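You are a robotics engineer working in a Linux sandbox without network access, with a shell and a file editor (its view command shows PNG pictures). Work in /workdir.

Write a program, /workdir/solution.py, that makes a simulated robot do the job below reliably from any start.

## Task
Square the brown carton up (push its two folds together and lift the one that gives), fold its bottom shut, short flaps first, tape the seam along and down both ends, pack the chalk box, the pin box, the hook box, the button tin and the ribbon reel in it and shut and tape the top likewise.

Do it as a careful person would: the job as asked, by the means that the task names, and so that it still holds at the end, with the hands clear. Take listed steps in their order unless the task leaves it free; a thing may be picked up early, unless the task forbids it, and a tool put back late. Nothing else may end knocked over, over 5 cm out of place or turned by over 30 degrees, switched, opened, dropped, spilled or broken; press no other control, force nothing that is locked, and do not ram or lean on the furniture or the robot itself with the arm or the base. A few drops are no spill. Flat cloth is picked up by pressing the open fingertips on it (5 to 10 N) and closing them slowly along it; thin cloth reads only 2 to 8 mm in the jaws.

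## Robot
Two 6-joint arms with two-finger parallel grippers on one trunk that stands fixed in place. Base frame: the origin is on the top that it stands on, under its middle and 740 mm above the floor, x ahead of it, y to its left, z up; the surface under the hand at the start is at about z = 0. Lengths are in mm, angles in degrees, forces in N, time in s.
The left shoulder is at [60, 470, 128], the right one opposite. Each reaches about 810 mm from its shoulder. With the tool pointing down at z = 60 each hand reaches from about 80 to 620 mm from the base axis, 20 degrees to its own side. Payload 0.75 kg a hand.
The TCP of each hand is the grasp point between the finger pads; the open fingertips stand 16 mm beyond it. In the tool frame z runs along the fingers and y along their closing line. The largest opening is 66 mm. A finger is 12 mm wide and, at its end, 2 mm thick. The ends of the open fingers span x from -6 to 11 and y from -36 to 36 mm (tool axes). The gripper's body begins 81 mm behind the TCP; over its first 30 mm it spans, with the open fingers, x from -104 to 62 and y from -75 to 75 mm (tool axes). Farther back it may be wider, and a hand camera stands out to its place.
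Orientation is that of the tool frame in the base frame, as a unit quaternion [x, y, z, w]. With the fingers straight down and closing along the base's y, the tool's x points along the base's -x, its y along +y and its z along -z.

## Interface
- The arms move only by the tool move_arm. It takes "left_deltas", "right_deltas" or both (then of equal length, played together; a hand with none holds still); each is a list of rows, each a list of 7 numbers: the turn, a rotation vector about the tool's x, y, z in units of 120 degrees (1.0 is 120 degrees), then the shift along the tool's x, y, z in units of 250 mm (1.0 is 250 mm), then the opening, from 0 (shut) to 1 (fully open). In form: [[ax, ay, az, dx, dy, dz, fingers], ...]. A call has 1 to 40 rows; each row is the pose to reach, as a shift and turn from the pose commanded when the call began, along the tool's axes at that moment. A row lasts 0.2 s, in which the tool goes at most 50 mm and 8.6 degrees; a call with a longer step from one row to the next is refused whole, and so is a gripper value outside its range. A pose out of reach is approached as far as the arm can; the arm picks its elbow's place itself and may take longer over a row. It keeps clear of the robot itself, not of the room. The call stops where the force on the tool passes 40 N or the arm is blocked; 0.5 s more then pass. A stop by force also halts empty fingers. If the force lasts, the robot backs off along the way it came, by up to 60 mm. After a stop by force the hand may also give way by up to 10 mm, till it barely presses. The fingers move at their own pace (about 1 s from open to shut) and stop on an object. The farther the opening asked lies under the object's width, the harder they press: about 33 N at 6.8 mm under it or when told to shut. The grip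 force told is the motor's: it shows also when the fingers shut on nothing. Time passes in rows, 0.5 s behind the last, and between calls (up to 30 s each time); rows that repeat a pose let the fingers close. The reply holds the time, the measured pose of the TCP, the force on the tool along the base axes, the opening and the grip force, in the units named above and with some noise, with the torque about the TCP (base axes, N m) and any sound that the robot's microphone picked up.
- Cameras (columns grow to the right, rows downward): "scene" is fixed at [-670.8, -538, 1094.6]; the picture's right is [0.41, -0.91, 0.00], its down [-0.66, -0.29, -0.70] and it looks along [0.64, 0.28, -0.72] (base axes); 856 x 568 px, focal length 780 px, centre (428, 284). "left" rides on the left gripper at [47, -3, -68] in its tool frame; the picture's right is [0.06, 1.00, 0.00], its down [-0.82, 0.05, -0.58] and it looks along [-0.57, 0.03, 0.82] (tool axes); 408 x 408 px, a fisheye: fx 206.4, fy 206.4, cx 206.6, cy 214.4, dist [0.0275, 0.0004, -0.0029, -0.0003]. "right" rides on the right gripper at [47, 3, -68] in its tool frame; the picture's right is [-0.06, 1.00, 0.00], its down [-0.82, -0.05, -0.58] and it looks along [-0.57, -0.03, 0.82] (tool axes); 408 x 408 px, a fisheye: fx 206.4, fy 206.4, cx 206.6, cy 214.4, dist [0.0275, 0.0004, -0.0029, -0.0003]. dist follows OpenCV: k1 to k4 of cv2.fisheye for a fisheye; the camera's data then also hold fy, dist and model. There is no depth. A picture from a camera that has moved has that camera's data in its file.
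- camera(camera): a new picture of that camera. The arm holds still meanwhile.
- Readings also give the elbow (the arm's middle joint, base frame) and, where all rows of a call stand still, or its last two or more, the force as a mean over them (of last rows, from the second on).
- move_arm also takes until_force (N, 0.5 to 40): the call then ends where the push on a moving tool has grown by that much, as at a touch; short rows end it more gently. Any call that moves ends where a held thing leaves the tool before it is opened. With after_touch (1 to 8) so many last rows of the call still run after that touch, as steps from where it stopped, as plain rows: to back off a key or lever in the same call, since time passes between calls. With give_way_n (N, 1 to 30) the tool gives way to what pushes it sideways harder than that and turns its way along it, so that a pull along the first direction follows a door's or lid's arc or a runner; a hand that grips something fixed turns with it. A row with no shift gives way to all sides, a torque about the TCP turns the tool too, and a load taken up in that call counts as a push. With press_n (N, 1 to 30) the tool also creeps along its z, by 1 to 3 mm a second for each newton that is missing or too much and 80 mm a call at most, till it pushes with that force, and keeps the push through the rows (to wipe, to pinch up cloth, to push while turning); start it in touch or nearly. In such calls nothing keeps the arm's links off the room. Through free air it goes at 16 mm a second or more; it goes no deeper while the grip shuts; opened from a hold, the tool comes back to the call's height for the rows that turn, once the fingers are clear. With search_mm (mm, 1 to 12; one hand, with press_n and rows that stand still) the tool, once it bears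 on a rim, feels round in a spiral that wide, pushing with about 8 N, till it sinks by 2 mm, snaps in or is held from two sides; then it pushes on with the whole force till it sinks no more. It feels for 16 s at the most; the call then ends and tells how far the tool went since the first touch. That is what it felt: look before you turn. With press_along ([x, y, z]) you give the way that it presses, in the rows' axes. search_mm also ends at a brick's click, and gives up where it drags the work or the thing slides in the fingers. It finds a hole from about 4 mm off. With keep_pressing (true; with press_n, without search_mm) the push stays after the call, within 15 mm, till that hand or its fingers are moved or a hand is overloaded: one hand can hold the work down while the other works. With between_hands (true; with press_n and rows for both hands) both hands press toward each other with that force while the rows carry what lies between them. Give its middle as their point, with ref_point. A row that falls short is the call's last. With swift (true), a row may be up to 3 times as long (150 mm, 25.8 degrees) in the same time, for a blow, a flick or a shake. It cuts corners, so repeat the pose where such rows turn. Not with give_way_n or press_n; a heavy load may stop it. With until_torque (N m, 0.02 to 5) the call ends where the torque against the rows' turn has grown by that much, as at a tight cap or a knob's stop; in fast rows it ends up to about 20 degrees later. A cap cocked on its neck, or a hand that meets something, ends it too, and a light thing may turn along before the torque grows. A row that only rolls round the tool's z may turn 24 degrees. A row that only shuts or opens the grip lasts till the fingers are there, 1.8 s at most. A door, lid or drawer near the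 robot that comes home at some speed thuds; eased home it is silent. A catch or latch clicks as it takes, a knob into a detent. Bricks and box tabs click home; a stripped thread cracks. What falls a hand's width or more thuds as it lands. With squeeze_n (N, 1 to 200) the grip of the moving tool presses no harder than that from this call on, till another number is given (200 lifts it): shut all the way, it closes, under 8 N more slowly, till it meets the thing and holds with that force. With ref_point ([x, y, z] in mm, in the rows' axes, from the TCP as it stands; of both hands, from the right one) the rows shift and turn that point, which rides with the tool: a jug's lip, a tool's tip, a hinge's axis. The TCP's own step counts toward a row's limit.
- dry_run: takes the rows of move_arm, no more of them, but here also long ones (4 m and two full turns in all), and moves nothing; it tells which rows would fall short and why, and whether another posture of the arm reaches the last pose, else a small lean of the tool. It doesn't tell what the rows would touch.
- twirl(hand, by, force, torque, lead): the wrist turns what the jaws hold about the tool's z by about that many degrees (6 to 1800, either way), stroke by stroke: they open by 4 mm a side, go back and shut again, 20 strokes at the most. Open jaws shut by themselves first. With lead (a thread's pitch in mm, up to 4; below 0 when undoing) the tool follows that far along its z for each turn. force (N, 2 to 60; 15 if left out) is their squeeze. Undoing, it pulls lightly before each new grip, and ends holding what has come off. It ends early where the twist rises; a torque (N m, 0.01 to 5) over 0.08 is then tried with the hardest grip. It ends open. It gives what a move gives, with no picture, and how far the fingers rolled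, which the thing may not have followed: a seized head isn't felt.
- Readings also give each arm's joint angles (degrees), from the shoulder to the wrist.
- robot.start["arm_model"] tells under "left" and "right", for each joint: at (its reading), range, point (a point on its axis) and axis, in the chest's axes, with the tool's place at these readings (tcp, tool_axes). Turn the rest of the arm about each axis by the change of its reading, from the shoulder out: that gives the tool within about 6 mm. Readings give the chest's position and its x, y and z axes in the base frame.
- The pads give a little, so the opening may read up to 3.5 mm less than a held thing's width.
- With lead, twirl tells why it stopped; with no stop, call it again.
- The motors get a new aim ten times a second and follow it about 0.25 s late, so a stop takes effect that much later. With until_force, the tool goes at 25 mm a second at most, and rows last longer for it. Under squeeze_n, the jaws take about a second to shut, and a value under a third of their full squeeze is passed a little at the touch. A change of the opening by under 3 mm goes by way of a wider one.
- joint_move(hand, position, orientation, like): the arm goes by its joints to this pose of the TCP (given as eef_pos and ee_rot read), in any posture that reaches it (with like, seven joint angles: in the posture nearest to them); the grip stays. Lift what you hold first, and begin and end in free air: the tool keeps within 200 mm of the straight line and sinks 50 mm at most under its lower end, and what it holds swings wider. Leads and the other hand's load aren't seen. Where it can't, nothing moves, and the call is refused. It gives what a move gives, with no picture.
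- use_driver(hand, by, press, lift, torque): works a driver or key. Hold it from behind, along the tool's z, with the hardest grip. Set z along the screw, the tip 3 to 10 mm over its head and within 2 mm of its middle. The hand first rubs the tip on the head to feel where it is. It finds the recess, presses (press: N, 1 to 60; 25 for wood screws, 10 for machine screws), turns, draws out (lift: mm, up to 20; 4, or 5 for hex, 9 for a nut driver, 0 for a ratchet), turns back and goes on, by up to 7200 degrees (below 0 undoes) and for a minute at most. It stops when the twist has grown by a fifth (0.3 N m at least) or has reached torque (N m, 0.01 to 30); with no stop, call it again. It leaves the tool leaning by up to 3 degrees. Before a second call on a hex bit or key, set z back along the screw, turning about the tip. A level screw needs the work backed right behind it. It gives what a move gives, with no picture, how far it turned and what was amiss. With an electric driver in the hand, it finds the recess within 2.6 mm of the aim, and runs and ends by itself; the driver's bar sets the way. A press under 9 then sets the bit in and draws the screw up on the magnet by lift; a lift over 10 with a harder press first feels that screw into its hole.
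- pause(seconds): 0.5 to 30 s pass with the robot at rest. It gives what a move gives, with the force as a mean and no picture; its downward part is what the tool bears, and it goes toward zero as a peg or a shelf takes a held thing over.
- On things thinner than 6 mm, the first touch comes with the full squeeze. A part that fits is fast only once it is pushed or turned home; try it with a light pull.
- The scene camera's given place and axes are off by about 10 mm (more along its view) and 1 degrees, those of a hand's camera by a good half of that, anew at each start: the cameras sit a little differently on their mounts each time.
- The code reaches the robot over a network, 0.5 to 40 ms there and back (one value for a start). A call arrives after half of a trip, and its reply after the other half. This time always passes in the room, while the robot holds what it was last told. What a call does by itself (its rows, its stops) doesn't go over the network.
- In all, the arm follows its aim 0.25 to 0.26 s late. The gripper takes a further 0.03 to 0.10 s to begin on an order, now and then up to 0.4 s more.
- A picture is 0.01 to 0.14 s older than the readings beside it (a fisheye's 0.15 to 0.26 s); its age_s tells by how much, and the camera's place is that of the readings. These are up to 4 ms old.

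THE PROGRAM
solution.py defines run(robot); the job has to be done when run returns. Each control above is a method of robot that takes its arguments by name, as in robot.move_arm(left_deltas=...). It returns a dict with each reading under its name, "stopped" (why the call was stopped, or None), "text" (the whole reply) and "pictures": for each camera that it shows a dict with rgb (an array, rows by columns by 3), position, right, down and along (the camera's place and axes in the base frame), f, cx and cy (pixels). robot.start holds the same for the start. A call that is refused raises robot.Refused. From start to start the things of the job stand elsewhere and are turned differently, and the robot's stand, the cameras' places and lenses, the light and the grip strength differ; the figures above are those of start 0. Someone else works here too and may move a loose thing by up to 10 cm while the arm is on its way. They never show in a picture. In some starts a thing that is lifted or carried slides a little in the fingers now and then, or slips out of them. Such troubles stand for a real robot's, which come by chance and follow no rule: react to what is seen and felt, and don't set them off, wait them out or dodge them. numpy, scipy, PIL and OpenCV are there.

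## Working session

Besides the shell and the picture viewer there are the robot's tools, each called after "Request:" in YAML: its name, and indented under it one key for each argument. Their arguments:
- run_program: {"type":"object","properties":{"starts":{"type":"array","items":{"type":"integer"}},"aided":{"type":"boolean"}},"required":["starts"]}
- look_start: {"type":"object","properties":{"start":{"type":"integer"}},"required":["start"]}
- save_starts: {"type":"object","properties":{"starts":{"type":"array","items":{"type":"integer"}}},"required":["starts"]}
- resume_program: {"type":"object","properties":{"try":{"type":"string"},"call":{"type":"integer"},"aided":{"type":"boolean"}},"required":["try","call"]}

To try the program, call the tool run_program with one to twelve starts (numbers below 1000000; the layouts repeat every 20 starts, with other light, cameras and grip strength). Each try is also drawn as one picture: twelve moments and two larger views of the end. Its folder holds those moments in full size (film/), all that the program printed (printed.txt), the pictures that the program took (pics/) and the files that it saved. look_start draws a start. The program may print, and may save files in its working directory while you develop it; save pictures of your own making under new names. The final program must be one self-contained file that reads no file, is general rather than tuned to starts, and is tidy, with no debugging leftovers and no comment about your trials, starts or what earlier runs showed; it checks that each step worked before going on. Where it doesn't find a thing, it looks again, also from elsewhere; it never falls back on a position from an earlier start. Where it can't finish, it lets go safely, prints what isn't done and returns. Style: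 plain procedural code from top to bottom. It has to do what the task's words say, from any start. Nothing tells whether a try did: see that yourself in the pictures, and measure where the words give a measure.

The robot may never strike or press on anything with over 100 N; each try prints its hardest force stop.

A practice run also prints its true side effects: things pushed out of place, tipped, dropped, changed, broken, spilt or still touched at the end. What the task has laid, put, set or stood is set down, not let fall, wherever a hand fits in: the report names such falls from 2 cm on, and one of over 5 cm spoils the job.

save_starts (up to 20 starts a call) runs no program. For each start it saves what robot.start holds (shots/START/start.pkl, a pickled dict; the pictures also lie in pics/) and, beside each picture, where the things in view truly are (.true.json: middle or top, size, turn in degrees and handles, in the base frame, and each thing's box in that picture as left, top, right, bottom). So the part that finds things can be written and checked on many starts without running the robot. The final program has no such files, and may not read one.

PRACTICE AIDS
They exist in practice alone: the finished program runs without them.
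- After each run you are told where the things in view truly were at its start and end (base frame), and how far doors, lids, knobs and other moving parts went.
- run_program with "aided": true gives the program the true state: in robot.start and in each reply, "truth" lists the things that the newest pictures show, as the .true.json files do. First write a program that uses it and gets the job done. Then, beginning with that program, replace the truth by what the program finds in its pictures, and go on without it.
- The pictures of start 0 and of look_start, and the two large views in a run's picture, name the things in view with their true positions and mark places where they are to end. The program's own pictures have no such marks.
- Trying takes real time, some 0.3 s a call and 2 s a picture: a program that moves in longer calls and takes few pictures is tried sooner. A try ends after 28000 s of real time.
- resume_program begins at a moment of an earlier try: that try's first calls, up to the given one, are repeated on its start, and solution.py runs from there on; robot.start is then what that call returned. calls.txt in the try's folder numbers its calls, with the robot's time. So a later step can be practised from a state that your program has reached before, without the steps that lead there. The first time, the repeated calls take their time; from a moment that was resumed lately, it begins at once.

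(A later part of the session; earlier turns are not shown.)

View /tmp/a.png

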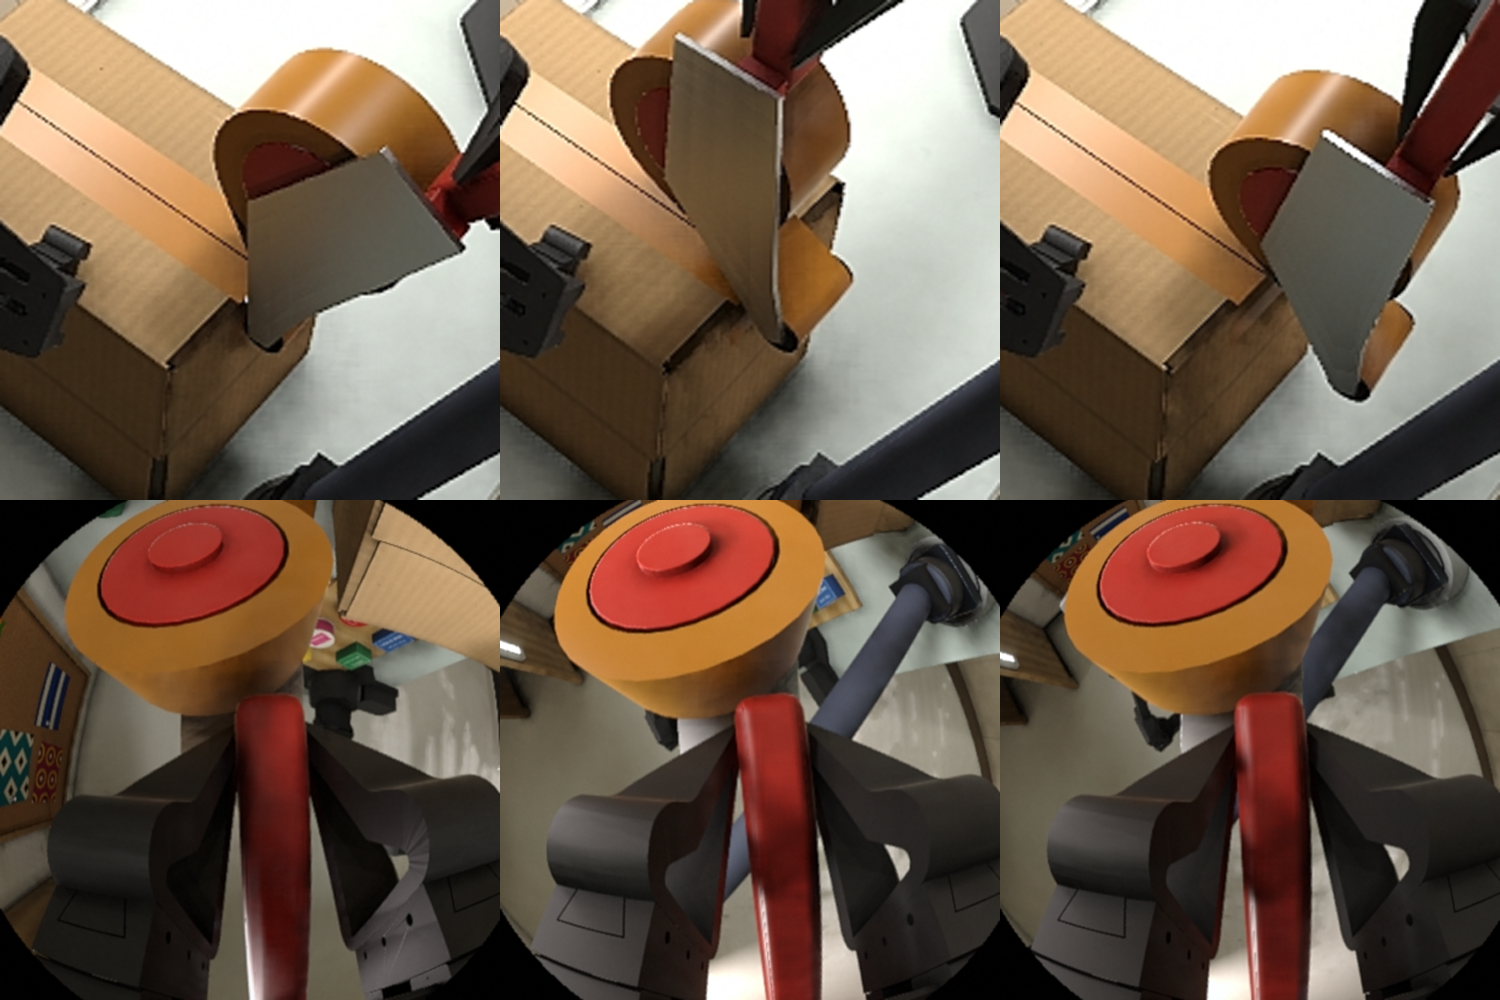

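```bash
cd /workdir && wc -l src/*.py dev/*.py && ls runs | tail -30
```

```text
   329 src/p1.py
   469 src/p2.py
   689 src/p3.py
    47 dev/c1.py
    20 dev/c2.py
    20 dev/c3.py
    46 dev/cal.py
    41 dev/cal2.py
    18 dev/cal3.py
    14 dev/cam.py
    83 dev/chk.py
    26 dev/col.py
    13 dev/e1.py
    18 dev/e10.py
    21 dev/e11.py
    30 dev/e12.py
    34 dev/e13.py
    68 dev/e14.py
     2 dev/e15.py
    17 dev/e16.py
    12 dev/e17.py
    10 dev/e18.py
    13 dev/e19.py
    24 dev/e2.py
     9 dev/e20.py
    14 dev/e21.py
    18 dev/e22.py
    21 dev/e23.py
    30 dev/e24.py
     6 dev/e25.py
    17 dev/e26.py
    24 dev/e27.py
    13 dev/e3.py
    31 dev/e4.py
    21 dev/e5.py
    27 dev/e6.py
    25 dev/e7.py
    34 dev/e8.py
    18 dev/e9.py
    34 dev/f1.py
    21 dev/f2.py
    31 dev/f3.py
    30 dev/f4.py
    38 dev/fake.py
    10 dev/gun.py
    11 dev/hh.py
    33 dev/lay.py
   152 dev/lib0.py
    26 dev/lib1.py
    20 dev/mont.py
    54 dev/p2_look.py
    67 dev/p2_old.py
     7 dev/q.py
     1 dev/rel.py
    11 dev/sheet.py
    44 dev/t.py
    23 dev/t1.py
    28 dev/v.py
   156 dev/w.py
  3169 total
051_start7
052_start7
053_start7
054_start7
055_start0
055_start7
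056_start0
056_start23
056_start32
056_start38
056_start45
056_start7
057_start0
057_start11
057_start5
057_start7
058_start7
059_start7
060_start7
061_start11
061_start5
061_start7
062_start20
062_start22
062_start25
062_start27
062_start31
062_start33
062_start35
062_start38
```

```bash
cd /workdir && cat src/p1.py
```

```text
"""Squares the brown carton up, tapes its bottom, packs the five trimmings and tapes its top.

Lengths are in mm, angles in degrees, forces in N. A Pose is a point and a rotation matrix in the base frame.
For the carton, a runs along the seam (away from the robot) and b across it (to the left).
"""
from collections import namedtuple
from itertools import combinations
from types import SimpleNamespace

import cv2
import numpy as np
from scipy.spatial.transform import Rotation

X, Y, Z = np.eye(3)
LEFT, RIGHT = 'left', 'right'
Pose = namedtuple('Pose', 'p R')
rig = SimpleNamespace()  # the robot, its last reading, its errors, and what each hand was last told


class Trouble(Exception):
    """A step did not work."""


# ---------------------------------------------------------------- geometry

def sin(angle):
    return np.sin(np.radians(angle))


def cos(angle):
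    return np.cos(np.radians(angle))


def tan(angle):
    return np.tan(np.radians(angle))


def unit(vector):
    return np.asarray(vector, float) / np.linalg.norm(vector)


def level(vector):
    return np.array([vector[0], vector[1], 0.])


def heading(vector):
    return np.degrees(np.arctan2(vector[1], vector[0]))


def wrapped(angle, period=360):
    return (angle + period / 2) % period - period / 2


def turn_by(vector):
    return cv2.Rodrigues(np.radians(vector))[0]


def turn(axis, angle):
    return turn_by(unit(axis) * angle)


def turn_vector(R):
    return np.degrees(Rotation.from_matrix(R).as_rotvec())


def placed(x, y, yaw):
    return Pose(np.array([x, y, 0.]), turn(Z, yaw))


def yaw_of(pose):
    return heading(pose.R[:, 0])


def alike(pose, other):
    """A pose turned by half turns so that it lies as the other does."""
    return placed(*pose.p[:2], yaw_of(other) + wrapped(yaw_of(pose) - yaw_of(other), 180))


def local(pose, x=0., y=0., z=0.):
    return pose.p + pose.R @ [x, y, z]


def shifted(pose, shift):
    return Pose(pose.p + shift, pose.R)


def chained(first, *others):
    """Each pose taken in the frame of the one before."""
    for pose in others:
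        first = Pose(local(first, *pose.p), first.R @ pose.R)
    return first


def inverse(pose):
    return Pose(-pose.R.T @ pose.p, pose.R.T)


def between(start, end, share):
    return Pose(start.p + (end.p - start.p) * share, start.R @ turn_by(turn_vector(start.R.T @ end.R) * share))


def apart(one, other):
    """Distance and angle between two poses."""
    return np.linalg.norm(one.p - other.p), np.linalg.norm(turn_vector(one.R.T @ other.R))


def pointing(fingers, camera_side):
    """Tool orientation with the fingers along one direction and the camera towards another."""
    z = unit(fingers)
    x = unit(camera_side - z * (camera_side @ z))
    return np.column_stack([x, np.cross(z, x), z])


def slanted(toward, angle, camera_side):
    """Fingers down, but slanted by an angle towards a level direction."""
    return pointing(unit(toward) * sin(angle) - Z * cos(angle), camera_side)


def tips_at(point, R):
    return Pose(point - R[:, 2] * 16, R)


DOWN = pointing(-Z, -X)

# ---------------------------------------------------------------- the arms

SHOULDER = {LEFT: np.array([60., 470., 128.]), RIGHT: np.array([60., -470., 128.])}
MIRROR = {LEFT: -1, RIGHT: 1}
UPPER_ARM, FOREARM, HAND_LENGTH = np.array([60., 0., 300.]), 300., 199.7
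JOINT_MIN = np.array([-175., -104., 2., -175., -105., -175.])
JOINT_MAX = np.array([175., 70., 178., 175., 126., 175.])
HAND_CORNERS = np.array([(-104, y, -81) for y in (-21, 21)] + [(62, y, -53) for y in (-15, 15)]
                        + [(x, y, z) for x in (-18, 18) for y in (-75, 75) for z in (-81, -111)], float)
FULL_OPENING = 66.
PAST_SHOULDER = Pose(np.array([335., -470., 390.]), slanted(X, 12, -X))  # clear of the leaflet, and the held gun of the arm


def joints_for(hand, pose):
    """The six joint angles for a tool pose; those of a stretched arm if it is too far."""
    wrist = pose.p - pose.R[:, 2] * HAND_LENGTH - SHOULDER[hand]
    upper = np.linalg.norm(UPPER_ARM)
    span = min(np.linalg.norm(wrist), upper + FOREARM - 0.01)
    azimuth, polar = heading(wrist), np.degrees(np.arccos(unit(wrist)[2]))
    at_shoulder = np.degrees(np.arccos((upper ** 2 + span ** 2 - FOREARM ** 2) / (2 * upper * span)))
    at_wrist = np.degrees(np.arccos((FOREARM ** 2 + span ** 2 - upper ** 2) / (2 * FOREARM * span)))
    lift = polar - at_shoulder - np.degrees(np.arctan2(UPPER_ARM[0], UPPER_ARM[2]))
    M = (turn(Z, azimuth) @ turn(Y, polar + at_wrist)).T @ pose.R
    side = MIRROR[hand]
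    return np.array([side * azimuth, lift, polar + at_wrist - lift, side * heading(M[:, 2]),
                     np.degrees(np.arccos(np.clip(M[2, 2], -1, 1))), side * heading([-M[2, 0], M[2, 1]])])


def pose_for(hand, q):
    side = MIRROR[hand]
    upper = turn(Z, side * q[0]) @ turn(Y, q[1])
    fore = upper @ turn(Y, q[2])
    R = fore @ turn(Z, side * q[3]) @ turn(Y, q[4]) @ turn(Z, side * q[5])
    return Pose(SHOULDER[hand] + upper @ UPPER_ARM + fore[:, 2] * FOREARM + R[:, 2] * HAND_LENGTH, R)


def joint_room(hand, pose):
    """Degrees left to the nearest joint limit, to a stretched arm, or till the left upper arm leans back to the wall."""
    q = joints_for(hand, pose)
    return min((q - JOINT_MIN).min(), (JOINT_MAX - q).min(), q[2] - 25, q[1] + 18 if hand == LEFT else np.inf)


def base_room(hand, pose):
    """How much nearer to the arm's own base the hand may come."""
    return np.linalg.norm((pose.p + HAND_CORNERS @ pose.R.T - SHOULDER[hand])[:, :2], axis=1).min() - 112


def bent(hand, pose, offsets):
    """Where the tool gets to from a pose if the joints turn on by these angles."""
    q = joints_for(hand, pose)
    old, new = pose_for(hand, q), pose_for(hand, q + offsets)
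    return Pose(pose.p + new.p - old.p, new.R)


def pose_of(hand):
    """Where the tool truly is: its reading, corrected for the joints' errors."""
    read = Pose(np.array(rig.reading[hand + '_eef_pos'], float), Rotation.from_quat(rig.reading[hand + '_ee_rot']).as_matrix())
    return bent(hand, read, rig.error[hand][:6])


def tips_of(hand):
    return local(pose_of(hand), z=16)


def force_on(hand):
    return np.array(rig.reading[hand + '_contact_force'], float)


def width_of(hand):
    return rig.reading[hand + '_width']


def camera_pose(shot):
    axes = np.column_stack([shot['right'], shot['down'], shot['along']])
    return Pose(np.array(shot['position'], float), Rotation.from_matrix(axes).as_matrix())


def connect(robot):
    rig.robot, rig.reading = robot, robot.start
    rig.error = {hand: np.zeros(12) for hand in SHOULDER}  # of the six joints, then of the camera's turn and place
    rig.aim = {hand: pose_of(hand) for hand in SHOULDER}
    rig.opening = {hand: FULL_OPENING for hand in SHOULDER}
    rig.mount = {}
    for hand, tool in rig.aim.items():
        camera = camera_pose(robot.start['pictures'][hand])
        rig.mount[hand] = Pose(tool.R.T @ (camera.p - tool.p), tool.R.T @ camera.R)


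def rows_for(hand, path):
    (p0, R0), *told = [bent(hand, pose, -rig.error[hand][:6]) for pose in [rig.aim[hand]] + path]
    opening = min(1., rig.opening[hand] / FULL_OPENING)
    return [[*map(float, turn_vector(R0.T @ R) / 120), *map(float, R0.T @ (p - p0) / 250), float(opening)] for p, R in told]


def play(paths, hold=0, may_stop=False, **options):
    """Sends one pose a row to each hand. Tells whether it ran to its end; an unforeseen stop is Trouble."""
    count = max(len(path) for path in paths.values()) + hold
    paths = {hand: (path + path[-1:] * count)[:count] for hand, path in paths.items()}
    while all(paths.values()):
        lead_in = in_steps({hand: [rig.aim[hand], path[0]] for hand, path in paths.items()}, 45, 8)
        rows = {}
        for hand in paths:
            path = lead_in[hand] + paths[hand][1:]
            rows[hand + '_deltas'] = rows_for(hand, path[:40])
            rig.aim[hand], paths[hand] = path[:40][-1], path[40:]
        rig.reading = rig.robot.move_arm(**rows, **options)
        stopped = rig.reading['stopped']
        for hand in paths:
            if stopped or hand + ' hand out of reach' in rig.reading['text']:
                rig.aim[hand] = pose_of(hand)
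        if stopped and (may_stop or 'until_force' in options):
            return False
        if stopped:
            raise Trouble('the arm was stopped: ' + stopped)
    return True


def in_steps(ways, mm, deg):
    """Divides the hands' ways, each a list of poses, into common steps of at most mm and deg."""
    paths = {hand: [] for hand in ways}
    for leg in range(min(len(way) for way in ways.values()) - 1):
        lengths = np.array([apart(way[leg], way[leg + 1]) for way in ways.values()])
        count = max(1, int(np.ceil((lengths / [mm, deg]).max())))
        for hand, way in ways.items():
            paths[hand] += [between(way[leg], way[leg + 1], (row + 1) / count) for row in range(count)]
    return paths


def move(left=None, right=None, mm=30., deg=7., **options):
    """Straight lines through a pose or a list of poses for each hand."""
    ways = {hand: [rig.aim[hand]] + (goal if isinstance(goal, list) else [goal])
            for hand, goal in ((LEFT, left), (RIGHT, right)) if goal is not None}
    return play(in_steps(ways, mm, deg), **options)


def joint_path(hand, start, goal):
    first, last = joints_for(hand, start), joints_for(hand, goal)
    if last[2] < 13:
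        raise Trouble('a place is out of reach')
    fine = [start] + [pose_for(hand, q) for q in np.linspace(first, last, 21)[1:]]
    count = int(np.ceil(20 * (np.array([apart(*pair) for pair in zip(fine, fine[1:])]) / [40, 7.5]).max())) + 1
    return [pose_for(hand, q) for q in np.linspace(first, last, count + 1)[1:]]


def swing(left=None, right=None, **options):
    """Goes by the joints, so that the wrist never meets its limit. The right hand passes its shoulder high up."""
    paths = {}
    if left is not None:
        paths[LEFT] = joint_path(LEFT, rig.aim[LEFT], left)
    if right is not None:
        stops = [rig.aim[RIGHT], right]
        if (stops[0].p[1] - PAST_SHOULDER.p[1]) * (right.p[1] - PAST_SHOULDER.p[1]) < -2500:
            stops.insert(1, PAST_SHOULDER)
        paths[RIGHT] = [pose for leg in zip(stops, stops[1:]) for pose in joint_path(RIGHT, *leg)]
    return play(paths, **options)


def nudge(hand, shift, **options):
    return move(**{hand: shifted(rig.aim[hand], shift)}, **options)


def settle(*hands):
    """Takes up what the soft joints lag behind their aim."""
    goals = {hand: rig.aim[hand] for hand in hands}
    rig.aim.update({hand: pose_of(hand) for hand in hands})
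    move(**goals, hold=1)


def follow(left=None, right=None, mm=12., deg=7., most=22.):
    """Like move, but step by step, aiming beyond each pose by as much as a load holds the soft arm back."""
    ways = {hand: [rig.aim[hand]] + way for hand, way in ((LEFT, left), (RIGHT, right)) if way}
    lead = {hand: np.zeros(3) for hand in ways}
    for poses in zip(*in_steps(ways, mm, deg).values()):
        move(**{hand: shifted(pose, lead[hand]) for hand, pose in zip(ways, poses)}, mm=10)
        for hand, pose in zip(ways, poses):
            lead[hand] += 0.6 * (pose.p - pose_of(hand).p)
            lead[hand] *= most / max(most, np.linalg.norm(lead[hand]))


def touch(hand, direction, distance):
    """Feels along a direction; tells whether it met something."""
    goal = shifted(rig.aim[hand], unit(direction) * distance)
    met = not move(**{hand: goal}, mm=5, until_force=4)
    rig.aim[hand] = Pose(rig.aim[hand].p, goal.R)
    return met


def press_down(hand, force):
    """Lowers a hand that is at most a little above something till it bears on it; tells whether it does."""
    for _ in range(8):
        missing = force - force_on(hand)[2]
        if missing < 1:
            return True
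        nudge(hand, -Z * np.clip(missing * 0.6, 3, 7), mm=7)
    return False


def set_jaws(hand, opening, **options):
    rig.opening[hand] = opening
    play({hand: [rig.aim[hand]]}, hold=5, **options)


def wait(seconds):
    rig.reading = rig.robot.pause(seconds=seconds)
```

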